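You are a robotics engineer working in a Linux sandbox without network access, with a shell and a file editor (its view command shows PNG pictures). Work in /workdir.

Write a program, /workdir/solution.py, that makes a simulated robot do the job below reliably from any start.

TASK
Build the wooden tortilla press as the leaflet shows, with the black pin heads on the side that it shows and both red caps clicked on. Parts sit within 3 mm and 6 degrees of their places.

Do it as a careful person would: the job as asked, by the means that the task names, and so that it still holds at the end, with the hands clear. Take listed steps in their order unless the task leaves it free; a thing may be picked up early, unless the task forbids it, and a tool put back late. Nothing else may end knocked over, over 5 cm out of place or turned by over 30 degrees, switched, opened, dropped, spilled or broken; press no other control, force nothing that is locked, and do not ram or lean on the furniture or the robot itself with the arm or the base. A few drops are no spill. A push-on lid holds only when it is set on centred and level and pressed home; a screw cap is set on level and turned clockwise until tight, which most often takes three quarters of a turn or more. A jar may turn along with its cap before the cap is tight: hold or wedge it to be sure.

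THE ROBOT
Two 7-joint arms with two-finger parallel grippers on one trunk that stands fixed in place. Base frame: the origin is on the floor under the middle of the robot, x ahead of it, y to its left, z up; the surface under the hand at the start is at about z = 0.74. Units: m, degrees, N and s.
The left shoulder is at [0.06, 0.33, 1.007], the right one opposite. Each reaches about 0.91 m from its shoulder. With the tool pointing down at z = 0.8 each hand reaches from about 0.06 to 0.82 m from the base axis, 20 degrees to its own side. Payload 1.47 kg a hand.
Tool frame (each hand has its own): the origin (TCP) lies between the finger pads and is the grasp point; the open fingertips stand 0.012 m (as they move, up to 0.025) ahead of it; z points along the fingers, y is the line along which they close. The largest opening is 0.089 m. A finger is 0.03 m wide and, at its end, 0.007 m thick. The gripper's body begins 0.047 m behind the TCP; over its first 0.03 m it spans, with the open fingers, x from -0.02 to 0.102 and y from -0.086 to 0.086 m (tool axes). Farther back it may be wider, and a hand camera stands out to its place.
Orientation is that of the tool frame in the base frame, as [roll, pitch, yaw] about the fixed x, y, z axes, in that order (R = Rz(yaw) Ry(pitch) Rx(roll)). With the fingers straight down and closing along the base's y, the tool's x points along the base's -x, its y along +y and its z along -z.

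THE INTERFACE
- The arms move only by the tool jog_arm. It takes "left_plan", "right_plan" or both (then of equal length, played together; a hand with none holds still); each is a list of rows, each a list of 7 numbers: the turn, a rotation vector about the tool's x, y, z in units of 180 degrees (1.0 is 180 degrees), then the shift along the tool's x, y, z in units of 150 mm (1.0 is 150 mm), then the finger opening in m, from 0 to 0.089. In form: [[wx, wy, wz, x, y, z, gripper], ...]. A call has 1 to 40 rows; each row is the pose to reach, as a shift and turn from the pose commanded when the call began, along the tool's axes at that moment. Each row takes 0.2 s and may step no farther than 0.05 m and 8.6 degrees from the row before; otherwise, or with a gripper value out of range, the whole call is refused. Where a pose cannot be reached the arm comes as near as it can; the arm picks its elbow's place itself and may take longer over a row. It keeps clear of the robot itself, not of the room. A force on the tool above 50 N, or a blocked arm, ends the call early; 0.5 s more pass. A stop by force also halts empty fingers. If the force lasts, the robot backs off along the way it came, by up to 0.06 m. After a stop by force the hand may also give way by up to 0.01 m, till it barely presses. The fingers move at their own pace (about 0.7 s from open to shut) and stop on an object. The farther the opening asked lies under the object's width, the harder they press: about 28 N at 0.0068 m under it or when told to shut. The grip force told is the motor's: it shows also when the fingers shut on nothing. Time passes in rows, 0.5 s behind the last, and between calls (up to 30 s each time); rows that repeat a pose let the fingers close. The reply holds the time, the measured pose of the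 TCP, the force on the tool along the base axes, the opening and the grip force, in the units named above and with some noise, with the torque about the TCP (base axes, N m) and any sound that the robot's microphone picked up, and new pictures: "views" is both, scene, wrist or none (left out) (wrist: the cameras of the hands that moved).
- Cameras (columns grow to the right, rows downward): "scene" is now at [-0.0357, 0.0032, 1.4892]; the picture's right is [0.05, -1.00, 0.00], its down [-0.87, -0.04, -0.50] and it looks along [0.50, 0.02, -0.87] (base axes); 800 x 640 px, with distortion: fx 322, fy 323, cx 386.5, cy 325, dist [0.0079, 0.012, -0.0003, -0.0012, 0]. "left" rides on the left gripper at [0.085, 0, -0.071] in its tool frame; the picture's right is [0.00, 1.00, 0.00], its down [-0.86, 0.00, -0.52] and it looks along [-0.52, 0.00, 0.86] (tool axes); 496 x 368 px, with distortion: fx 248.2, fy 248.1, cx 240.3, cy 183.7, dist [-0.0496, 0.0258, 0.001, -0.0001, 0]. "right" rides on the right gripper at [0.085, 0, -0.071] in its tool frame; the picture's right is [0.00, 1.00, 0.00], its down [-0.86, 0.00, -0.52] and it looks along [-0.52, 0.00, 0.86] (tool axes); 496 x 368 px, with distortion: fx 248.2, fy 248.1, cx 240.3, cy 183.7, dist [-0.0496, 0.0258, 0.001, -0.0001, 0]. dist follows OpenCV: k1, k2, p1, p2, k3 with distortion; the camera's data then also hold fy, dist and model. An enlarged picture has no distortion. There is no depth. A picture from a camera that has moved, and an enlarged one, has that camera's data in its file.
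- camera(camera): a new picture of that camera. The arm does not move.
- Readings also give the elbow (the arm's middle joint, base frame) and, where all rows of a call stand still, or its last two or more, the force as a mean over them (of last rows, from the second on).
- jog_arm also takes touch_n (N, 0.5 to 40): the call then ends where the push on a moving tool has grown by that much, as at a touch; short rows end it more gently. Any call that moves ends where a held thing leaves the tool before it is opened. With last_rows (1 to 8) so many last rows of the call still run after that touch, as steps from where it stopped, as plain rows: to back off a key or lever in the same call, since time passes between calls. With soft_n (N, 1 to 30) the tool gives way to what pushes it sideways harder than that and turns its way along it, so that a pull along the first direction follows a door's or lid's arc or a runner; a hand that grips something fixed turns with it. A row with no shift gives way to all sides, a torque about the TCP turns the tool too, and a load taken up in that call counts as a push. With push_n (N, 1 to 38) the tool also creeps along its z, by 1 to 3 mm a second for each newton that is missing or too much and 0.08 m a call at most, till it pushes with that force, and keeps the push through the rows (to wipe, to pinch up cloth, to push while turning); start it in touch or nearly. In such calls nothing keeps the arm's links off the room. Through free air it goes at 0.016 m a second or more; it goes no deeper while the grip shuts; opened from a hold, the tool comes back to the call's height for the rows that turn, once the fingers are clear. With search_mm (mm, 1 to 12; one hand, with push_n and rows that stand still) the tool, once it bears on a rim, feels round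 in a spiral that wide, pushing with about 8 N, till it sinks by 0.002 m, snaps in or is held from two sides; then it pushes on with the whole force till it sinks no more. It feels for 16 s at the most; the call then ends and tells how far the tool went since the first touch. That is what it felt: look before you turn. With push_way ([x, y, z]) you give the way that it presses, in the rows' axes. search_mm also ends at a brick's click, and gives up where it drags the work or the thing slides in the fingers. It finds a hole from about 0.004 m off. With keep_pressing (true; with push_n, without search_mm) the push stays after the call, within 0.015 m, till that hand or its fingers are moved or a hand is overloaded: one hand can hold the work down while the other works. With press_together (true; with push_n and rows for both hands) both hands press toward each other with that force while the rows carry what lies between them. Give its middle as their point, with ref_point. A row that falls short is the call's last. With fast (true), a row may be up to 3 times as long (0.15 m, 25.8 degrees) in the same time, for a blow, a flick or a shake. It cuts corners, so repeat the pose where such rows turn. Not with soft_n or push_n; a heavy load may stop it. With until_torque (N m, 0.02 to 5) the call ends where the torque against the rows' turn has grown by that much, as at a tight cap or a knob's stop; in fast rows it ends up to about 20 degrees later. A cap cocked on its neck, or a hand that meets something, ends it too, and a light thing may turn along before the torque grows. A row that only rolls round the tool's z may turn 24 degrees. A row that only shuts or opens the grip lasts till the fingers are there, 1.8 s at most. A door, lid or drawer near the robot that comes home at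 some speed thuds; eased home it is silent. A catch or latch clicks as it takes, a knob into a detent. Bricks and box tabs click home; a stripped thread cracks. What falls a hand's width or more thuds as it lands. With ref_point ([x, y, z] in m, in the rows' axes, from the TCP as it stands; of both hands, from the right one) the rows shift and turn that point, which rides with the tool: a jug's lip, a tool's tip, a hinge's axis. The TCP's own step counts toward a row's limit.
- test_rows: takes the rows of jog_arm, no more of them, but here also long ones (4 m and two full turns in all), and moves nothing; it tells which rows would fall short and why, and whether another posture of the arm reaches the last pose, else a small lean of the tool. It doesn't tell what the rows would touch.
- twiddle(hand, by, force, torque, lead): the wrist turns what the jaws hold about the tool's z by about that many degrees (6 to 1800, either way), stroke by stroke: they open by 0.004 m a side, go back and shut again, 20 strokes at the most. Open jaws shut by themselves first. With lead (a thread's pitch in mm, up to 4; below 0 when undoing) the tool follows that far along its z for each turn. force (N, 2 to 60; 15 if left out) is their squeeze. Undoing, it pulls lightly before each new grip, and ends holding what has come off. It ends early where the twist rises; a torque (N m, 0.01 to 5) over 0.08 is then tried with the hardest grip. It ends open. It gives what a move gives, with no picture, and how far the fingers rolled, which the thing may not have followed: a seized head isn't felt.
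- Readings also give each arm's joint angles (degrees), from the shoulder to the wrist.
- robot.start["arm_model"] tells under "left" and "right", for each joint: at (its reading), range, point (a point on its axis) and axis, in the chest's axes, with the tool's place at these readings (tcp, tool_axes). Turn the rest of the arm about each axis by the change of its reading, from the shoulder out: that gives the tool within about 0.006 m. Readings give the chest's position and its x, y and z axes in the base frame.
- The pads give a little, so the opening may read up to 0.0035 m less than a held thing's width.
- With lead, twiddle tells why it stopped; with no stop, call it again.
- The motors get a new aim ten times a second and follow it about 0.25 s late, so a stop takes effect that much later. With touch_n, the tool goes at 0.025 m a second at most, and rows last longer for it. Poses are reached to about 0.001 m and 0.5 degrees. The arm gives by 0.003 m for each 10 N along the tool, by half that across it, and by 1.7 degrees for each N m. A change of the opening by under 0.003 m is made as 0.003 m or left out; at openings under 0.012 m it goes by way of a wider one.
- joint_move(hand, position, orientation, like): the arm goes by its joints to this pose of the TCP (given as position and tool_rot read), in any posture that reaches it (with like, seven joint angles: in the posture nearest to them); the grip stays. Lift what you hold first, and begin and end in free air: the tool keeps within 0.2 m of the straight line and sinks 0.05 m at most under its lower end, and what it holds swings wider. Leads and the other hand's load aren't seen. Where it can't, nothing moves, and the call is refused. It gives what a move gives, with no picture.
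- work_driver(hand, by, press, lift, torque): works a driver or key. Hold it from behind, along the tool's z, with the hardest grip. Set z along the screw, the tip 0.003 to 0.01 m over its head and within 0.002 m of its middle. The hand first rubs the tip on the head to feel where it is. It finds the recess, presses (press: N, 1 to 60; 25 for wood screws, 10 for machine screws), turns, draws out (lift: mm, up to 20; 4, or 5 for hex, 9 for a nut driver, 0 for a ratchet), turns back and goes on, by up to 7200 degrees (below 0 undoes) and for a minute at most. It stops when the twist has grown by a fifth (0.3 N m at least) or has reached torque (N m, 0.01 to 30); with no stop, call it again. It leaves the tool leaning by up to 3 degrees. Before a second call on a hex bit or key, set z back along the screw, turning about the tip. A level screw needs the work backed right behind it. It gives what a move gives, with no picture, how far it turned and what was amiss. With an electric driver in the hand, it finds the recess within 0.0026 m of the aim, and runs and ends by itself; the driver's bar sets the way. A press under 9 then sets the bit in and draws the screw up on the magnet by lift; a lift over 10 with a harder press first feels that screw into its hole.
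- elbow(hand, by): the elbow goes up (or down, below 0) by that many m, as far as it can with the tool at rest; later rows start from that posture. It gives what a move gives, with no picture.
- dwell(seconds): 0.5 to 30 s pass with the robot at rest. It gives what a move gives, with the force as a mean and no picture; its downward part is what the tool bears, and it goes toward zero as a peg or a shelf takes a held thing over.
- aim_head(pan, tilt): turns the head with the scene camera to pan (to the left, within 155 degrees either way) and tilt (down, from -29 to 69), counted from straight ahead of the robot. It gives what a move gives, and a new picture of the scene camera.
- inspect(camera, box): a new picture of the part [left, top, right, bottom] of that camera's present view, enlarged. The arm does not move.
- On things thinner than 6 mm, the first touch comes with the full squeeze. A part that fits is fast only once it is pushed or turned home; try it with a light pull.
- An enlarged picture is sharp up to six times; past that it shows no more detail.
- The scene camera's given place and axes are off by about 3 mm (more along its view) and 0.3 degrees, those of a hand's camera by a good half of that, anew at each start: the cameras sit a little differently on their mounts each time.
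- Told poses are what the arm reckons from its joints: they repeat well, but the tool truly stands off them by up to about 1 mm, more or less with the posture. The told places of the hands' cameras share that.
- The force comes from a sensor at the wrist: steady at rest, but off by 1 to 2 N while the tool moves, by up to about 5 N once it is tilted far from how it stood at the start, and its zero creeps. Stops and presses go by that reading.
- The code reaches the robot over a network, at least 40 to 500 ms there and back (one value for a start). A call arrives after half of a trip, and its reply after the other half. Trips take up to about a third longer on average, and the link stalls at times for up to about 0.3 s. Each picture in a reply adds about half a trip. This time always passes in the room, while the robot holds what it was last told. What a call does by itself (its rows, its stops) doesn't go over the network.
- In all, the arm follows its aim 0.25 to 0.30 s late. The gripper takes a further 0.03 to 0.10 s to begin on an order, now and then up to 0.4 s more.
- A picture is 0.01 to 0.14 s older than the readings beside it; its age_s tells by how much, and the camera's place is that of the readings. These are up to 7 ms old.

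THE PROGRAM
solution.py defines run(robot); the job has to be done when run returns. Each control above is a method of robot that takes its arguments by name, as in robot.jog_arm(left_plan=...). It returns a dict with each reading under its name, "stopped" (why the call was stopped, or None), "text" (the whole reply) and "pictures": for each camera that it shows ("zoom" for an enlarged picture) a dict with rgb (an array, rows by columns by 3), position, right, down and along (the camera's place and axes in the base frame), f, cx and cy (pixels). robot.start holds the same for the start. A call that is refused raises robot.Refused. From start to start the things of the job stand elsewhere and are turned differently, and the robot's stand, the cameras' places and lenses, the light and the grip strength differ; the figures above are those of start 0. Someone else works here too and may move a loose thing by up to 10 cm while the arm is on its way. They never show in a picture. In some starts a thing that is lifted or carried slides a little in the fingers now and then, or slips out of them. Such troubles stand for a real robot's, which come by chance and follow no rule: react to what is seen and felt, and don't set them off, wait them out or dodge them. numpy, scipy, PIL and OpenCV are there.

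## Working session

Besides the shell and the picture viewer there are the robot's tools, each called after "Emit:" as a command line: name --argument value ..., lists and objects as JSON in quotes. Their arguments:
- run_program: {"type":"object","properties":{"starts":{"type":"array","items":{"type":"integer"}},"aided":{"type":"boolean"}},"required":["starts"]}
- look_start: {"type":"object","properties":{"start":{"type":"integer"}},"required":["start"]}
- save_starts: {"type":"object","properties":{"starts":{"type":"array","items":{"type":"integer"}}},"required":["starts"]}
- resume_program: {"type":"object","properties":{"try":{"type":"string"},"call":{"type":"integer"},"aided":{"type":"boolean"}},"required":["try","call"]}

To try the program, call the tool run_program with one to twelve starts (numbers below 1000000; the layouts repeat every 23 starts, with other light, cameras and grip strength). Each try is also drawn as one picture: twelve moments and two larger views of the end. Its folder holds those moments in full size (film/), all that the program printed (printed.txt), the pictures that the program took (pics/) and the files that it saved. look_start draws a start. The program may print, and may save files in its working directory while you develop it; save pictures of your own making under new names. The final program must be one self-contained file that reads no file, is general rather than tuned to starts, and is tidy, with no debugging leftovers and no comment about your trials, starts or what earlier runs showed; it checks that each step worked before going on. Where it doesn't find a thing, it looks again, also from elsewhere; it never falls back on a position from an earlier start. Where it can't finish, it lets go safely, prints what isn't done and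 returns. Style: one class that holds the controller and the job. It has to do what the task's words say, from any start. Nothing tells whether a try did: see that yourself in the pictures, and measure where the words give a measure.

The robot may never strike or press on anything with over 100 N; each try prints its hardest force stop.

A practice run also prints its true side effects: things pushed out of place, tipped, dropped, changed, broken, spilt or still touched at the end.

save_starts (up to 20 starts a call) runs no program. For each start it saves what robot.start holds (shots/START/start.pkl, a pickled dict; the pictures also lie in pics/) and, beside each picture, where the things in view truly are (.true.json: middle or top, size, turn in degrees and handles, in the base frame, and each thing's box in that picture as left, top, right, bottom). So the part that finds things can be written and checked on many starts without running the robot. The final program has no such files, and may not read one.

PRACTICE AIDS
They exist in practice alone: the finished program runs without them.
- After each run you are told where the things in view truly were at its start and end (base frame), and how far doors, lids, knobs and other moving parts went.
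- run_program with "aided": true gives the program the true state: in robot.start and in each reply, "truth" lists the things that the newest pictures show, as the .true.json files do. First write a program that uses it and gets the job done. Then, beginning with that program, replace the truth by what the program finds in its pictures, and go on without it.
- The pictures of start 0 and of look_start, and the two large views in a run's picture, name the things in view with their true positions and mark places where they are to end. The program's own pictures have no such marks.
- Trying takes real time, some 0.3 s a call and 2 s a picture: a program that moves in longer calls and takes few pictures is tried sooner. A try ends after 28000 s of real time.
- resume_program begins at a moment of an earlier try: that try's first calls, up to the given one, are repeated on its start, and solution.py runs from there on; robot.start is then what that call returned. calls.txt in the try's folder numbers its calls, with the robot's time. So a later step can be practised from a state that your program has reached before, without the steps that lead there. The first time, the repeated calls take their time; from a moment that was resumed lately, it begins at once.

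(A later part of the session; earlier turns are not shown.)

```bash
cd /workdir/dev; ls; wc -l *.py; cat mk
```

```text
base.py
c1.py
c2.py
c3.py
carve.py
debug.py
e1.py
e2.py
e3.py
e4.py
e5.py
e6.py
e7.py
ed.py
geo.py
grips.py
job.py
kin.py
l1.py
lab.py
lg
m1.py
m2.py
m3.py
meas.py
mk
mont.py
motion.py
plan.py
q.py
replay.py
rp.py
sight.py
t1.py
t2.py
t3.py
t4.py
tr.py
util.py
v1.py
v2.py
v3.py
v4.py
v5.py
vision.py
    49 base.py
    39 c1.py
    28 c2.py
    29 c3.py
    33 carve.py
    69 debug.py
    31 e1.py
    27 e2.py
    33 e3.py
    52 e4.py
    36 e5.py
    26 e6.py
    18 e7.py
     8 ed.py
   298 geo.py
   110 grips.py
   285 job.py
    30 kin.py
    13 l1.py
    38 lab.py
    34 m1.py
    25 m2.py
    17 m3.py
    44 meas.py
    11 mont.py
   347 motion.py
   136 plan.py
    11 q.py
    19 replay.py
    28 rp.py
   267 sight.py
    14 t1.py
    21 t2.py
    44 t3.py
    29 t4.py
     5 tr.py
    36 util.py
     6 v1.py
    14 v2.py
    14 v3.py
    15 v4.py
    15 v5.py
   373 vision.py
  2777 total
#!/bin/bash
cd /workdir/dev; cat geo.py grips.py sight.py motion.py vision.py plan.py job.py debug.py > ../solution.py; python3 -m py_compile ../solution.py && echo built
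```

```bash
cd /workdir/dev; cat geo.py grips.py sight.py
```

```text
"""Builds the wooden tortilla press with both arms.

Every part is known by its shape. The cameras find the parts by fitting these shapes to the
pictures, an arm model picks grips and paths that touch nothing else, and each joint is aimed
by measuring the held part and its seat in the same picture. Lengths are in m unless marked.
"""
import itertools
from types import SimpleNamespace as Record

import cv2
import numpy as np
from scipy.ndimage import map_coordinates
from scipy.spatial.transform import Rotation

MM = 1e-3
TABLE = 0.74
HANDS = ("left", "right")
X, Y, Z = np.eye(3)
GREEN, PALE, BROWN, RED, DARK, GREY, TEAL, PAPER = range(8)


# ---------------------------------------------------------------- poses

def shift(x=0.0, y=0.0, z=0.0):
    pose = np.eye(4)
    pose[:3, 3] = x, y, z
    return pose


def turn(axis, degrees):
    pose = np.eye(4)
    pose[:3, :3] = Rotation.from_rotvec(unit(axis) * np.radians(degrees)).as_matrix()
    return pose


def frame(origin, y, z):
    """The pose (or poses) with this origin and these y and z axes."""
    columns = np.stack(np.broadcast_arrays(np.cross(y, z), y, z, origin), -1)
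    pose = np.tile(np.eye(4), columns.shape[:-2] + (1, 1))
    pose[..., :3, :] = columns
    return pose


def nudge(step):
    """The pose for a shift step[:3] and a rotation vector step[3:]."""
    pose = shift(*step[:3])
    pose[:3, :3] = Rotation.from_rotvec(step[3:]).as_matrix()
    return pose


def between(a, b):
    """The shift and rotation vector that lead from pose a to pose b, in a's axes."""
    delta = inverse(a) @ b
    return np.concatenate([delta[:3, 3], Rotation.from_matrix(delta[:3, :3]).as_rotvec()])


def turned(thing, axis, degrees):
    """A copy of a thing, turned about its middle."""
    middle = shift(*carry(thing.pose, thing.shape.middle[None])[0])
    pose = middle @ turn(axis, degrees) @ inverse(middle) @ thing.pose
    return Record(kind=thing.kind, shape=thing.shape, pose=pose)


def inverse(pose):
    return np.linalg.inv(pose)


def carry(pose, points):
    return points @ np.swapaxes(pose[..., :3, :3], -1, -2) + pose[..., None, :3, 3]


def length(v):
    return np.linalg.norm(v, axis=-1)


def unit(v):
    return np.asarray(v, float) / np.maximum(length(v), 1e-12)[..., None]


def spread(low, high, step):
    """The middles of equal pieces of the range, each about step long."""
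    count = max(1, int(round((high - low) / step)))
    return low + (np.arange(count) + 0.5) * (high - low) / count


# ---------------------------------------------------------------- shapes (given in mm)
# A piece has a bounding box, edge points (place, direction, the normals on both sides, whether
# it is a crease) and skin points (place, normal, colour, area).

def edge_points(places, along, side_a, side_b, crease=True):
    columns = [np.broadcast_to(c, np.shape(places)) for c in (places, along, side_a, side_b)]
    return np.column_stack(columns + [np.full(len(places), float(crease))])


def block(xs, ys, zs, colour, pose=np.eye(4)):
    bounds = np.array([xs, ys, zs], float)
    middle, half = bounds.mean(1), (bounds[:, 1] - bounds[:, 0]) / 2
    edges, skin = [], []
    for i, j, k in ((0, 1, 2), (1, 2, 0), (2, 0, 1)):
        u, v, w = np.eye(3)[[i, j, k]]
        run = spread(-half[i], half[i], max(2.0, half[i] / 14))[:, None] * u
        for a, b in itertools.product((-1, 1), repeat=2):
            edges.append(edge_points(middle + run + a * half * v + b * half * w, u, a * v, b * w))
        step = max(5.0, half.max() / 6)
        face = [a * v + b * w for a in spread(-half[j], half[j], step)
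                for b in spread(-half[k], half[k], step)]
        area = 4 * half[j] * half[k] / len(face)
        skin += [[*(middle + s * half * u + p), *(s * u), colour, area]
                 for p in face for s in (-1, 1)]
    edges, skin = np.vstack(edges), np.array(skin)
    edges[:, :12] = (edges[:, :12].reshape(-1, 4, 3) @ pose[:3, :3].T).reshape(-1, 12)
    skin[:, :6] = (skin[:, :6].reshape(-1, 2, 3) @ pose[:3, :3].T).reshape(-1, 6)
    return Record(pose=pose @ shift(*middle * MM), half=half * MM, edges=edges, skin=skin)


def lathe(profile, colour, axis=Z, foot=(0, 0, 0)):
    """A turned piece; the profile lists (height, radius) from one end to the other."""
    across = unit(np.cross(axis, Y))
    angles = np.radians(np.arange(0, 360, 7.5))[:, None]
    ring = lambda a: np.cos(a) * across + np.sin(a) * np.cross(axis, across)
    out, half_step = ring(angles), np.radians(3.75)
    path = np.array([(profile[0][0], 0), *profile, (profile[-1][0], 0)], float)
    slopes = unit(np.diff(path, axis=0))
    normal = lambda k, radial: slopes[k, 0] * radial - slopes[k, 1] * axis
    edges, skin = [], []
    for k in range(len(slopes)):
        (h0, r0), (h1, r1) = path[k], path[k + 1]
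        if k:
            crease = slopes[k] @ slopes[k - 1] < 0.9
            edges.append(edge_points(foot + h0 * axis + r0 * out, np.cross(axis, out),
                                     normal(k - 1, out), normal(k, out), crease))
        span = length(path[k + 1] - path[k])
        for t in spread(0, 1, max(2.0, span / 24) / span) if h1 > h0 else []:
            places = foot + (h0 + t * (h1 - h0)) * axis + (r0 + t * (r1 - r0)) * out
            edges.append(edge_points(places, slopes[k, 0] * axis + slopes[k, 1] * out,
                                     normal(k, ring(angles - half_step)),
                                     normal(k, ring(angles + half_step)), False))
        bands = spread(0, 1, max(5.0, span / 8) / span)
        for t in bands:
            radius = r0 + t * (r1 - r0)
            places = foot + (h0 + t * (h1 - h0)) * axis + radius * out[::4]
            area = np.pi * radius * span / len(bands) / 6
            skin.append(np.column_stack([places, normal(k, out[::4]), [[colour, area]] * 12]))
    low, high, radius = path[0, 0], path[-1, 0], path[:, 1].max()
    half = np.where(np.abs(axis) > 0.5, (high - low) / 2, radius)
    return Record(pose=shift(*(foot + axis * (low + high) / 2) * MM), half=half * MM,
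                  edges=np.vstack(edges), skin=np.vstack(skin))


def round_mark(middle, normal, radius):
    u = unit(np.cross(normal, X))
    angles = np.radians(np.arange(0, 360, 15))[:, None]
    out = np.cos(angles) * u + np.sin(angles) * np.cross(normal, u)
    return edge_points(middle + radius * out, np.cross(normal, out), normal, normal)


def groove(height, radius):
    angles = np.radians(np.arange(0, 360, 5))[:, None]
    out = np.cos(angles) * X + np.sin(angles) * Y
    return edge_points(height * Z + radius * out, np.cross(Z, out), out, out)


def square_mark(middle, half):
    run = spread(-half, half, 2.0)[:, None]
    return np.vstack([edge_points(middle + run * u + half * np.cross(Z, u), u, Z, Z)
                      for u in (X, Y, -X, -Y)])


def shape(pieces, marks=()):
    """Joins pieces and the outlines of holes in the first of them to one thing."""
    edges = np.vstack([p.edges for p in pieces] + list(marks))
    skin = np.vstack([p.skin for p in pieces])
    edge_of = [i for i, p in enumerate(pieces) for _ in p.edges]
    return Record(
        poses=np.array([p.pose for p in pieces]), halves=np.array([p.half for p in pieces]),
        edge=edges[:, :3] * MM, along=edges[:, 3:6], side_a=edges[:, 6:9], side_b=edges[:, 9:12],
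        crease=edges[:, 12] > 0, edge_of=np.array(edge_of + [0] * (len(edges) - len(edge_of))),
        skin=skin[:, :3] * MM, normal=skin[:, 3:6], colour=skin[:, 6].astype(int),
        area=skin[:, 7], skin_of=np.array([i for i, p in enumerate(pieces) for _ in p.skin]),
        colours=np.array([int(p.skin[0, 6]) for p in pieces]),
        middle=np.average(skin[:, :3], 0, skin[:, 7]) * MM)


def bore(x, z, half_width):
    return [round_mark(np.array([x, s * half_width, z]), s * Y, 4.7) for s in (-1, 1)]


def post(height, bore_height):
    return shape([block((-17, 17), (-9, 9), (24, height), PALE),
                  block((-7.5, 7.5), (-7.5, 7.5), (0, 24), PALE)], bore(0, bore_height, 9))


# The press's frame is the board's: x toward the hinge, the pin heads toward -y. Posts, lid and
# lever share these axes. A pin's z runs from under its head to its tip, a cap's into its mouth.
SHAPES = {
    "board": shape([block((-125, 125), (-80, 80), (0, 28), BROWN)],
                   [square_mark(np.array([x, y, 28]), 8.05)
                    for x in (-100, 100) for y in (-24.8, 24.8)]),
    "short post": post(72, 56),
    "tall post": post(98, 80),
    "lid": shape([block((-70, 114), (-15, 15), (20, 44), BROWN),
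                  block((-78, 82), (-80, 80), (0, 20), BROWN)], bore(100, 32, 15)),
    "lever": shape([block((-117, 70), (-15, 15), (0, 24), PALE),
                    lathe([(70, 9), (95, 11.5), (132, 11.5), (141, 8), (145, 3)], TEAL, X,
                          (0, 0, 12))], bore(-100, 12, 15)),
    "pin": shape([lathe([(-18, 8), (-15, 11), (0, 11)], DARK),
                  lathe([(0, 4), (77.7, 4), (79, 2.7)], GREY)]),
    "cap": shape([lathe([(0, 11), (15, 11), (18, 8)], RED)],
                 [round_mark(0 * Z, -Z, 4.4)] * 2 + [groove(10.7, 11)]),
    "block": shape([block((-115, 115), (-30, 30), (0, 26), PALE)],
                   [round_mark(np.array([x, 0, 26]), Z, 11.2) for x in (-87, -29, 29, 87)]),
    "rest": shape([block((-60, 60), (-30, 30), (0, 17), PALE)]),
    "leaflet": shape([block((-2, 0), (-210, 210), (0, 304), PAPER, turn(Y, -30)),
                      block((-190, -2), (-210, 210), (0, 2), PAPER)]),
    "open fingers": shape([block((-14.2, 14.8), sorted((s * y0, s * y1)), zs, DARK) for s in (-1, 1)
                           for y0, y1, zs in ((44.4, 47.2, (-26, 10.4)), (47.2, 52.7, (-1, 11)))]),
}


def hand_boxes(opening):
    """Boxes (x, y, z ranges in mm, tool frame) that hold the gripper; its fingers come first."""
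    inner = opening / MM / 2
    link = inner - 9
    tip = np.sqrt(55 ** 2 - link ** 2) - 30
    elbow = 74 - 0.1 * (tip - 12) + 0.55 * (inner - 22)
    sides = [((-15, 15), (inner, inner + 7), (tip - 38, tip)),
             ((-15, 15), (inner + 7, inner + 13), (tip - 38, tip - 10)),
             ((-17, 17), (inner, inner + 19), (tip - 62, tip - 34)),
             ((-17, 17), (inner + 19, inner + 37), (-75, tip - 48)),
             ((-8, 8), (40, elbow), (-90, tip - 63))]
    boxes = [(x, sorted(s * np.array(y)), z) for x, y, z in sides for s in (-1, 1)]
    boxes += [((-22, 28), (-56, 56), (-80, -48)), ((-38, 38), (-55, 55), (-150, -80)),
              ((-53, -30), (-22, 22), (-118, -80)), ((70, 106), (-15, 15), (-99, -64)),
              ((36, 75), (-6, 6), (-122, -88))]
    return np.array(boxes, float) * MM


# ---------------------------------------------------------------- boxes and cameras

def solids(things):
    """The boxes of these things, as poses and half sizes."""
    if not things:
        return np.zeros((0, 4, 4)), np.zeros((0, 3))
    return (np.concatenate([t.pose @ t.shape.poses for t in things]),
            np.concatenate([t.shape.halves for t in things]))


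def box_set(ranges):
    """Poses and half sizes of boxes that are given by their x, y and z ranges."""
    return frame(ranges.mean(-1), Y, Z), (ranges[..., 1] - ranges[..., 0]) / 2


def box_gaps(poses_a, halves_a, poses_b, halves_b):
    """How far paired boxes are apart at least, by their separating axes; below 0 they overlap."""
    a, b = np.swapaxes(poses_a[:, :3, :3], 1, 2), np.swapaxes(poses_b[:, :3, :3], 1, 2)
    axes = np.concatenate([a, b, np.cross(a[:, :, None], b[:, None]).reshape(-1, 9, 3)], 1)
    apart = np.abs(axes @ (poses_b - poses_a)[:, :3, 3:])
    for poses, halves in ((poses_a, halves_a), (poses_b, halves_b)):
        apart -= np.abs(axes @ poses[:, :3, :3]) @ halves[..., None]
    size = length(axes)
    return np.where(size > 1e-3, apart[..., 0] / np.maximum(size, 1e-3), -np.inf).max(1)


def clearance(poses, halves, fixed_poses, fixed_halves, cap=0.03):
    """The least gap, up to cap, between each row of moving boxes and a set of fixed boxes."""
    least = np.full(len(poses), cap)
    local = carry(inverse(fixed_poses), poses[..., :3, 3].reshape(-1, 3))
    rough = length(np.maximum(np.abs(local) - fixed_halves[:, None], 0))
    near = rough.reshape(len(fixed_poses), *poses.shape[:2]) < length(halves) + cap
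    fixed, row, box = np.nonzero(near)
    np.minimum.at(least, row, box_gaps(poses[row, box], halves[box],
                                       fixed_poses[fixed], fixed_halves[fixed]))
    return least


def ray_entries(eye, points, poses, halves):
    """For each box (or eye) and point: at which share of the way from the eye to the point the box
    is entered, or inf."""
    into = inverse(poses)
    start = carry(into, eye[..., None, :])
    way = carry(into, points) - start
    way[np.abs(way) < 1e-12] = 1e-12
    a, b = (-halves[:, None] - start) / way, (halves[:, None] - start) / way
    near, far = np.minimum(a, b).max(-1), np.maximum(a, b).min(-1)
    return np.where((near < far) & (far > 0), near, np.inf)


def project(view, points):
    """Pixels and depths of points in a view."""
    local = (points - view.pose[:3, 3]) @ view.pose[:3, :3]
    depth = local[..., 2]
    return local[..., :2] / np.maximum(depth, 1e-3)[..., None] * view.f + view.centre, depth


def rays(view, pixels):
    """The ways along which pixels look, each one unit deep."""
    flat = (pixels - view.centre) / view.f
    return np.concatenate([flat, np.ones_like(flat[..., :1])], -1) @ view.pose[:3, :3].T


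# ---------------------------------------------------------------- grips and seats (given in mm)

def grip_set(closing, width, patch, down, angles, bounds, cost=0.0):
    """Tool poses in a part's frame, leaning by the angles from the way down. The pads cover as
    much of the patch as they can while their corners stay within bounds(approach)."""
    patch = np.array(list(itertools.product(*[spread(*r, 1.5) for r in patch])))
    offsets = np.array(list(itertools.product(np.arange(-22, 22.5), [0], np.arange(-32, 12.5))))
    corners = np.array(list(itertools.product((-15, 15), [0], (-12, 25))))
    poses, costs = [], []
    for angle, flip in itertools.product(angles, (1, -1)):
        base = frame(patch.mean(0), flip * closing, turn(closing, angle)[:3, :3] @ down)
        low, high = np.array(bounds(base[:3, 2]), float).T
        reach = carry(base, offsets[:, None] + corners)
        allowed = offsets[((reach >= low) & (reach <= high)).all((1, 2))]
        local = carry(inverse(base), patch) - allowed[:, None]
        inside = np.minimum(15 - np.abs(local[..., 0]), 18.5 - np.abs(local[..., 2] - 6.5))
        cover = np.clip(inside / 4, 0, 1).mean(1) - 1e-3 * length(allowed + [0, 0, 6.5])
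        pose = base @ shift(*allowed[cover.argmax()])
        pose[:3, 3] *= MM
        poses.append(pose)
        costs.append(cost + 2 * (1 - cover.max()))
    return Record(poses=np.array(poses), costs=np.array(costs), width=width * MM)


ANY = (-999, 999)


def post_grips(height):
    """Grips at the top, and dearer ones along the length for a post that lies in a tight spot."""
< truncated lines 330-399 >
... in (("short post", 100), ("tall post", -100)))
    lid = seat("lid", (0, 0, 28), -Z, 48, 85, 4, (100, 0, 60), short, aside=-2)
    lever = seat("lever", (0, 0, 72), -Z, 30, 45, 4, (-100, 0, 84), tall)
    return [short, tall, [lid], *pin_and_cap(100, 60, short + [lid]),
            [lever], *pin_and_cap(-100, 84, tall + [lever])]


# Offsets across the way in at which a part is tried, one after the other.
PROBES = np.array([(0, 0)] * 2 + [(r * np.cos(a), r * np.sin(a)) for r in (1.2, 2.4)
                                  for a in np.radians([90, 270, 0, 180, 45, 225, 135, 315])]) * MM


# ---------------------------------------------------------------- pictures

# For each colour: log(R/G) and log(B/G), how much these vary, and the highest log(G), all counted
# from the table's. Brighter light is bluer, by so much for each step in log(G).
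TINTS = np.float32([(0, -0.01, 0.04, 0.045, 0.7), (0.33, -0.23, 0.045, 0.065, 1),
                    (0.53, -0.12, 0.06, 0.08, 0), (1, 0.14, 0.19, 0.1, -0.15),
                    (0.14, 0.19, 0.1, 0.1, -0.55), (0.21, 0.03, 0.05, 0.055, 1.2),
                    (-0.54, -0.04, 0.15, 0.1, 0)])
BLUER = 0.15

# What a pixel that looks like a colour (column) says for a thing of a colour (row) being there.
EVIDENCE = np.float32([(1, 0, 0, 0, 0, 0, 0),
                       (-1.3, 1, -0.7, -1, -0.5, 0.1, -1),
                       (-1.3, -0.5, 1, 0, -0.5, -0.2, 0),
                       (-1.3, -1, -0.3, 1, -0.5, -0.5, -1),
                       (-1, -1, -1, -1, 1, 0.3, -1),
                       (-1.3, -0.1, -0.1, 0, 0.5, 1, 0),
                       (-1, -1, -1, -1, 0, -0.5, 1),
                       (-1.3, 0.5, 0.2, 0.3, 0.8, 1, 0.3)])


def tints(levels):
    """log(R/G), log(B/G) and log(G) of each pixel."""
    logs = np.log(levels + 4)
    return logs[..., [0, 2, 1]] - logs[..., 1:2] * np.float32([1, 1, 0])


def burn(light):
    """The levels that a camera shows for this light, and their slope: it flattens out toward white."""
    over = np.tanh(np.maximum(light - 213, 0) / 41)
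    return np.minimum(light, 213) + 41 * over, 1 - over ** 2


def unburn(levels):
    return np.minimum(levels, 213) + 41 * np.arctanh(np.clip((levels - 213) / 41, 0, 0.96))


def colour_shares(levels, table):
    """How likely each pixel is to be of each colour, given the tints of the table."""
    tint, light = tints(levels), np.log(unburn(levels) + 4)
    shade = light[..., 1:2] - table[2]
    noise = 1.8 * np.exp(-tint[..., 2:]) + 0.006
    odds = []
    for red, blue, *spreads, top in TINTS:
        blue = blue + table[1] + BLUER * np.clip(shade, -1.5, 0.5)
        gains = np.concatenate([red + table[0] - blue, -blue, 0 * blue], -1)
        shown, slope = burn(np.exp(light[..., 2:] + gains) - 4)
        sigma = np.hypot(np.float32(spreads) * slope[..., 1:2], noise)
        miss = (((tint - tints(shown))[..., :2] / sigma) ** 2).sum(-1)
        too_bright = np.exp(np.minimum(10 * (shade[..., 0] - top), 30))
        odds.append((1 + miss / 6) ** -4 / np.sqrt(sigma.prod(-1)) / (1 + too_bright))
    return np.float32(odds) / (sum(odds) + 0.02)


def pixel_grid(view):
    rows, columns = view.light.shape[:2]
    return np.stack(np.meshgrid(np.arange(columns), np.arange(rows)), -1).astype(np.float32)


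def on_plane(view, pixels, height):
    """Where the pixels' rays meet a level plane."""
    ways = rays(view, pixels)
    steps = (height - view.pose[2, 3]) / np.minimum(ways[..., 2], -1e-3)
    return view.pose[:3, 3] + ways * steps[..., None]


def corners(poses, halves):
    return carry(poses, np.array(list(itertools.product((-1, 1), repeat=3))) * halves[:, None])


def paint(view, things, margin):
    """Draws the things' boxes into the view's maps of depth and of explained colours."""
    size = view.depth.shape[::-1]
    for thing in things:
        poses, halves = solids([thing])
        halves = halves + margin
        for k, points in enumerate(corners(poses, halves)):
            pixels, depths = project(view, points)
            if depths.max() < 0.01:
                continue
            low, high = (np.clip(p, 0, size).astype(int) for p in (pixels.min(0), pixels.max(0) + 2))
            part = np.s_[low[1]:high[1], low[0]:high[0]]
            eye, ways = view.pose[:3, 3], view.ways[part]
            hits = ray_entries(eye, eye + ways.reshape(-1, 3), poses[k:k + 1], halves[k:k + 1])
            hits = np.where(hits > 0, hits, np.inf).reshape(ways.shape[:2])
            view.depth[part] = np.minimum(view.depth[part], hits + 4 * margin)
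            if thing.kind in ("arm", "leaflet"):
                view.open[:, *part] &= hits == np.inf
            else:
                view.open[thing.shape.colours[k], *part] &= hits == np.inf


def colour_match(views, shape, poses, samples=60):
    """For each pose of a shape: how much of its colours it would explain less what speaks against
    it, and how much of it is in sight; both in mm² over all views."""
    pick = slice(None, None, len(shape.skin) // samples // 2 * 2 + 1)
    points = carry(poses, shape.skin[pick])
    normals = shape.normal[pick] @ np.swapaxes(poses[:, :3, :3], 1, 2)
    area = shape.area[pick] * shape.area.sum() / shape.area[pick].sum()
    score, seen = np.zeros((2, len(poses)))
    for view in views:
        pixels, depth = project(view, points)
        u, v = np.moveaxis(np.rint(np.clip(pixels, -1, 9999)).astype(int), -1, 0)
        rows, columns = view.depth.shape
        inside = (u >= 0) & (u < columns) & (v >= 0) & (v < rows)
        u, v = u * inside, v * inside
        facing = np.maximum((unit(view.pose[:3, 3] - points) * normals).sum(-1), 0)
        nearness = (view.pose[2, 3] - TABLE) / np.maximum(view.pose[2, 3] - points[..., 2], 0.1)
        weight = area * facing * nearness ** 2 * (inside & (depth < view.depth[v, u]))
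        if len(shape.halves) > 1:
            eyes = carry(inverse(poses), view.pose[None, :3, 3])[:, 0]
            entries = ray_entries(eyes, shape.skin[pick], shape.poses[:1], shape.halves[:1])
            weight *= (entries > 1) | (shape.skin_of[pick] == 0)
        score += (weight * view.evidence[shape.colour[pick], v, u]).sum(1)
        seen += weight.sum(1)
    return score, seen


def edge_lines(view, thing, blockers, most=260):
    """The thing's edge points that the view shows: their places, their pixels, the way across the
    edge in the picture (outward at an outline), and the colour inside."""
    shape, eye = thing.shape, view.pose[:3, 3]
    toward = unit(carry(inverse(thing.pose), eye[None]) - shape.edge)
    a, b = (toward * shape.side_a).sum(1), (toward * shape.side_b).sum(1)
    outline = (a > 0) != (b > 0)
    points = carry(thing.pose, shape.edge)
    pixels, depth = project(view, points)
    size = np.array(view.light.shape[1::-1])
    keep = (outline | shape.crease & (np.minimum(a, b) > 0.03)) & (depth > 0.03)
    keep = np.flatnonzero(keep & ((pixels > 4) & (pixels < size - 5)).all(1))
    own = ray_entries(eye, points[keep], thing.pose @ shape.poses, shape.halves)
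    own[shape.edge_of[keep], np.arange(len(keep))] = np.inf
    entries = np.vstack([own, ray_entries(eye, points[keep], *blockers)])
    keep = keep[~((entries > 0) & (entries < 1 - 1.5 * MM / depth[keep])).any(0)]
    spans = length(np.cross(shape.along[keep], toward[keep]))
    keep = keep[np.diff(np.rint(spans.cumsum() * most / max(most, spans.sum())), prepend=0) > 0]

    def in_picture(ways):
        return project(view, points[keep] + MM * ways[keep] @ thing.pose[:3, :3].T)[0] - pixels[keep]

    along = unit(in_picture(shape.along))
    across = along[:, ::-1] * [1, -1]
    across *= np.where((across * in_picture(shape.side_a + shape.side_b)).sum(1) < 0, -1, 1)[:, None]
    return Record(view=view, thing=thing, points=points[keep], pixels=pixels[keep], across=across,
                  along=along, depth=depth[keep], outline=outline[keep],
                  colour=shape.colours[shape.edge_of[keep]])


STEPS = np.arange(-32, 33)


def edge_profiles(lines, step):
    """Along each line across an edge: how likely each step is the edge, and its exact place."""
    view = lines.view
    spots = (lines.pixels[:, None, None] + step * STEPS[:, None, None] * lines.across[:, None, None]
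             + np.arange(-3, 4, 1.5)[:, None] * lines.along[:, None, None]).astype(np.float32)
    flat = spots.reshape(len(spots), -1, 2)
    light = cv2.remap(cv2.GaussianBlur(view.light, (0, 0), 0.4 + 0.4 * step), flat, None,
                      cv2.INTER_LINEAR, borderMode=cv2.BORDER_REPLICATE)
    slope = length(np.gradient(light.reshape(*spots.shape[:3], 3).mean(2), axis=1))
    before, after = np.roll(slope, 1, 1), np.roll(slope, -1, 1)
    places = STEPS + np.clip((after - before) / np.maximum(4 * slope - 2 * before - 2 * after, 1e-9),
                             -0.5, 0.5)
    floor = np.maximum(3 * np.median(slope, 1, keepdims=True), 0.025)
    strength = (slope >= np.maximum(before, after)) * slope ** 2 / (slope ** 2 + floor ** 2)
    u, v = np.clip(np.rint(spots[:, :, 2]), 0, np.array(view.light.shape[1::-1]) - 1).astype(int).T
    share = np.clip(view.says[lines.colour, v, u].T + 1, 0, 1)
    inside, outside = np.roll(share, 3, 1), np.roll(share, -3, 1)
    agree = np.where(lines.outline[:, None], inside, np.maximum(inside, outside))
    strength[:, [0, -1]] = 0
    return strength * (0.4 + 0.6 * np.sqrt(agree)), places * step


def freedom(members, pose, mm, degrees):
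    """Things or views that may have moved together, by about so much in the axes of the pose."""
    sigma = np.concatenate([np.broadcast_to(mm, 3) * MM, np.radians(np.broadcast_to(degrees, 3))])
    return Record(members=members, pose=pose.copy(), sigma=sigma, done=np.zeros(6))


def fit_edges(views, freedoms, others, random):
    """Moves things and views within their freedoms till the things' edges lie on the pictures'.
    Each moved thing gets its support, the share of its edge points found, and their number."""
    things = list({id(m): m for f in freedoms for m in f.members if hasattr(m, "shape")}.values())
    for thing in things:
        thing.support = thing.shown = 0
    for reach in (1.0, 0.25, 0.0):
        sets = []
        for view, thing in itertools.product(views, things):
            rest = [t for t in things + others if t is not thing and not (
                t.kind == "rest" and thing.kind == "pin")]
            lines = edge_lines(view, thing, solids(rest + view.arms))
            if len(lines.points) < 3:
                continue
            rate = lines.across @ view.pose[:3, :2].T * view.f
            rate -= ((lines.pixels - view.centre) * lines.across).sum(1)[:, None] * view.pose[:3, 2]
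            rate /= lines.depth[:, None]
            lines.rates = np.hstack([
                (any(m is thing for m in f.members) - any(m is view for m in f.members)) * f.sigma
                * np.hstack([rate @ f.pose[:3, :3],
                             np.cross(lines.points - f.pose[:3, 3], rate) @ f.pose[:3, :3]])
                for f in freedoms])
            step = max(1.0, reach * np.percentile(length(lines.rates), 80) / 12)
            lines.strength, lines.places = edge_profiles(lines, step)
            lines.step = np.full(len(rate), step)
            lines.blur = np.hypot(0.7 * step, 0.3 * MM * view.f / lines.depth)
            sets.append(lines)
        if not sets:
            return
        rates, strength, places, steps, blur = (np.concatenate([getattr(s, name) for s in sets])
                                                for name in ("rates", "strength", "places", "step", "blur"))
        done = np.concatenate([f.done for f in freedoms])
        move = np.zeros(len(done))
        for scale, k in itertools.product((reach, reach / 3) if reach else (), range(len(freedoms))):
            own = np.s_[6 * k:6 * k + 6]
            rows = np.flatnonzero(rates[:, own].any(1))
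            rows = rows[::len(rows) // 500 + 1]
            if not len(rows):
                continue
            width = max(1.0, 0.22 * scale * np.median(length(rates[rows, own]) / steps[rows]))
            wide = (strength[rows, None] * np.exp(-0.5 * ((STEPS[:, None] - STEPS) / width) ** 2)).max(2)
            trials = np.tile(move, (1200, 1))
            trials[1:, own] += scale * 1.2 * random.standard_normal((1199, 6))
            cells = np.clip(np.rint(trials @ rates[rows].T / steps[rows]), -32, 32).astype(int) + 32
            found = wide[np.arange(len(rows)), cells].sum(1) / max(len(rows), 60)
            move = trials[np.argmax(found - 0.006 * ((trials + done) ** 2).sum(1))]
        every = np.arange(len(rates))
        for slack in (2.5, 2.0, 1.5, 1.2, 1.0, 1.0):
            miss = (places - (rates @ move)[:, None]) / blur[:, None]
            fitting = strength * np.exp(-0.5 * (miss / slack / 1.5) ** 2)
            best = fitting.argmax(1)
            weighted = rates.T * fitting[every, best] / blur ** 2 / 6
            move = np.linalg.solve(weighted @ rates + np.eye(len(move)),
                                   weighted @ places[every, best] - done)
        for f, step in zip(freedoms, move.reshape(-1, 6)):
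            change = f.pose @ nudge(step * f.sigma) @ inverse(f.pose)
            f.done, f.pose = f.done + step, change @ f.pose
            for member in f.members:
                member.pose = change @ member.pose
    owner = np.concatenate([[id(s.thing)] * len(s.points) for s in sets])
    for thing in things:
        found = fitting[every, best][owner == id(thing)]
        thing.shown, thing.support = len(found), found.sum() / max(len(found), 1)


def lie(kind, *turns):
    """A way to lie: the turns, with the middle of the shape's first piece over the origin."""
    pose = np.linalg.multi_dot([np.eye(4), np.eye(4), *turns])
    return pose @ shift(*-SHAPES[kind].poses[0, :3, 3])


LIES = {kind: [lie(kind)] for kind in SHAPES}
for post_kind in ("short post", "tall post"):
    LIES[post_kind] += [lie(post_kind, turn(X, 90)), lie(post_kind, turn(Y, 90)),
                        lie(post_kind, turn(Y, 180))]
LIES["pin"] = [lie("pin", turn(Y, 90)), lie("pin", turn(Y, 95))]
LIES["cap"] += [lie("cap", turn(Y, 90)), lie("cap", turn(Y, 180))]
# Slopes along a thing's two level axes, for things that lean on others.
SLOPES = np.array(sorted(itertools.product((0, -0.12, 0.12, -0.25, 0.25, -0.45, 0.45), repeat=2),
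                         key=length))
LOOSE_THINGS = [["lid"], ["block"], ["lever"], ["rest"], ["pin"] * 2,
                ["short post", "tall post"] * 2, ["cap"] * 2]
# How far (mm, degrees; in its own axes) a part may sit from its place in the press.
PLAY = {"short post": ((0.4, 0.4, 0.15), (0.6, 0.6, 1)), "tall post": ((0.4, 0.4, 0.15), (0.6, 0.6, 1)),
        "lid": ((1, 0.8, 0.15), (0.1, 0.1, 0.6)), "lever": ((1, 0.8, 0.3), (0.2, 0.2, 0.6)),
        "pin": ((0.4, 0.4, 2), (0.5, 0.5, 0.01)), "cap": ((0.5, 0.5, 1), (1, 1, 0.01))}
```

```bash
cd /workdir/dev; cat grips.py
```

```text
# ---------------------------------------------------------------- grips and seats (given in mm)

def grip_set(closing, width, patch, down, angles, bounds, cost=0.0):
    """Tool poses in a part's frame, leaning by the angles from the way down. The pads cover as
    much of the patch as they can while their corners stay within bounds(approach)."""
    patch = np.array(list(itertools.product(*[spread(*r, 1.5) for r in patch])))
    offsets = np.array(list(itertools.product(np.arange(-22, 22.5), [0], np.arange(-32, 12.5))))
    corners = np.array(list(itertools.product((-15, 15), [0], (-12, 25))))
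    poses, costs = [], []
    for angle, flip in itertools.product(angles, (1, -1)):
        base = frame(patch.mean(0), flip * closing, turn(closing, angle)[:3, :3] @ down)
        low, high = np.array(bounds(base[:3, 2]), float).T
        reach = carry(base, offsets[:, None] + corners)
        allowed = offsets[((reach >= low) & (reach <= high)).all((1, 2))]
        local = carry(inverse(base), patch) - allowed[:, None]
        inside = np.minimum(15 - np.abs(local[..., 0]), 18.5 - np.abs(local[..., 2] - 6.5))
        cover = np.clip(inside / 4, 0, 1).mean(1) - 1e-3 * length(allowed + [0, 0, 6.5])
        pose = base @ shift(*allowed[cover.argmax()])
        pose[:3, 3] *= MM
        poses.append(pose)
        costs.append(cost + 2 * (1 - cover.max()))
    return Record(poses=np.array(poses), costs=np.array(costs), width=width * MM)


ANY = (-999, 999)


def post_grips(height):
    """Grips at the top, and dearer ones along the length for a post that lies in a tight spot."""
    def grips(halves, patch, span, angles, cost):
        def bounds(approach):
            return [(-999, s) if a > 0.7 else (-s, 999) if a < -0.7 else ANY
                    for a, s in zip(approach, (14, 6))] + [span]

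        x, y = halves
        return [grip_set(Y, 2 * y, [(-x, x), (0, 0), patch], -Z, angles, bounds, cost),
                grip_set(X, 2 * x, [(0, 0), (-y, y), patch], -Z, angles, bounds, cost)]

    body, peg = (17, 9), (7.5, 7.5)
    return [*grips(body, (height - 41, height - 8), (height - 43, 999), (0, 15, 30, 42), 0),
            *grips(body, (height - 26, height), (height - 34, 999), (0, 15, 30, 42, 56, 70, 90), 0.8),
            *grips(body, (height - 13, height), (height - 14, 999), (0, 30, 56, 90), 2.2),
            *grips(body, (24, 44), (-999, 50), (90, 135), 2),
            *grips(peg, (0, 20), (-999, 22), (90,), 3)]


LEANS = (0, -10, 10, -20, 20, -30, 30, -42, 42)
GRIPS = {
    "short post": post_grips(72),
    "tall post": post_grips(98),
    "lid": [grip_set(Y, 30, [(-9, 21), (0, 0), (22, 44)], -Z, LEANS,
                     lambda _: [ANY, ANY, (23, 999)])],
    "lever": [grip_set(Y, 30, [(-20, 10), (0, 0), (2, 24)], -Z, LEANS,
                       lambda _: [ANY, ANY, (3, 999)])],
    "pin": [grip_set(Y, 22, [(0, 0), (0, 0), (-15, -2)], X, (0, -15, -30),
                     lambda _, deep=deep: [(-999, deep), ANY, (-999, -2.6)], cost)
            for deep, cost in ((13, 0), (8.3, 0.5), (5.8, 1.5))],
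    "cap": [grip_set(Y, 22, [(0, 0), (0, 0), (2, 15)], -Z, angles, lambda _, b=bounds: b, cost)
            for angles, bounds, cost in (((0, 20, 35, 45, 55, 65), [ANY, ANY, (2.6, 999)], 0),
                                         ((65, 90), [(-8.3, 999), ANY, (2.6, 999)], 0.5),
                                         ((135, 180), [(-8.3, 999), ANY, (-999, 15.3)], 0.5))],
}


def push_set(end, way):
    """Poses in which the front edge of the shut fingertips bears on the middle of a part's end."""
    poses = [frame(end * MM * Z, flip * Y, turn(Y, way * angle)[:3, :3] @ Z * way)
             for angle in (25, 40, 55, 70) for flip in (1, -1)]
    poses = [p @ shift(-14.5 * MM * np.sign(way * p[2, 0]), 0, -24 * MM) for p in poses]
    return Record(poses=np.array(poses), costs=np.repeat([0.3, 0, 0, 0.2], 2), width=0)


PUSHES = {"pin": push_set(-18, 1), "cap": push_set(18, -1)}
FINGER_GAP = 7 * MM
LIFT = np.outer([0.02, 0.045, 0.075, 0.11], Z)
HALF_TURNS = np.array([turn(Z, 0), turn(Z, 180)])
LIKE_POSES = {"short post": HALF_TURNS, "tall post": HALF_TURNS, "lid": HALF_TURNS[:1],
              "lever": HALF_TURNS[:1], "pin": np.array([turn(Z, a) for a in range(0, 360, 8)]),
              "cap": np.array([turn(Z, a) for a in range(0, 360, 15)])}


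def seat(kind, place, way, entry, stroke, touch, joint=None, guides=(), aside=0):
    """Where a part goes in the press and its way in. So far before its place it first meets
    something (entry) and is clear of everything (stroke). It is fed with up to touch newtons,
    aside by so much in x, to the joint that it makes with its guides."""
    pose = frame(np.array(place) * MM, *((Y, Z) if way[2] else (X, Y)))
    return Record(kind=kind, pose=pose, way=way, entry=entry * MM, stroke=stroke * MM, touch=touch,
                  joint=np.array(joint or place) * MM, guides=guides, aside=aside * MM * X,
                  seen=pose, part=None, failed=False, clicked=False, pushes=0)


def leaflet_steps():
    """The seats in the order of the leaflet; those of one step may be filled in any order."""
    def pin_and_cap(x, z, guides):
        pin = seat("pin", (x, -33.8, z), Y, 79, 92, 3, (x, 0, z), guides)
        return [[pin], [seat("cap", (x, 33.8, z), -Y, 11.4, 30, 4, (x, 44, z), [pin])]]

    short, tall = ([seat(kind, (x, y, 4), -Z, 24, 40, 4) for y in (-24.8, 24.8)]
                   for kind, x in (("short post", 100), ("tall post", -100)))
    lid = seat("lid", (0, 0, 28), -Z, 48, 85, 4, (100, 0, 60), short, aside=-2)
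    lever = seat("lever", (0, 0, 72), -Z, 30, 45, 4, (-100, 0, 84), tall)
    return [short, tall, [lid], *pin_and_cap(100, 60, short + [lid]),
            [lever], *pin_and_cap(-100, 84, tall + [lever])]


# Offsets across the way in at which a part is tried, one after the other.
PROBES = np.array([(0, 0)] * 2 + [(r * np.cos(a), r * np.sin(a)) for r in (1.2, 2.4)
                                  for a in np.radians([90, 270, 0, 180, 45, 225, 135, 315])]) * MM
```

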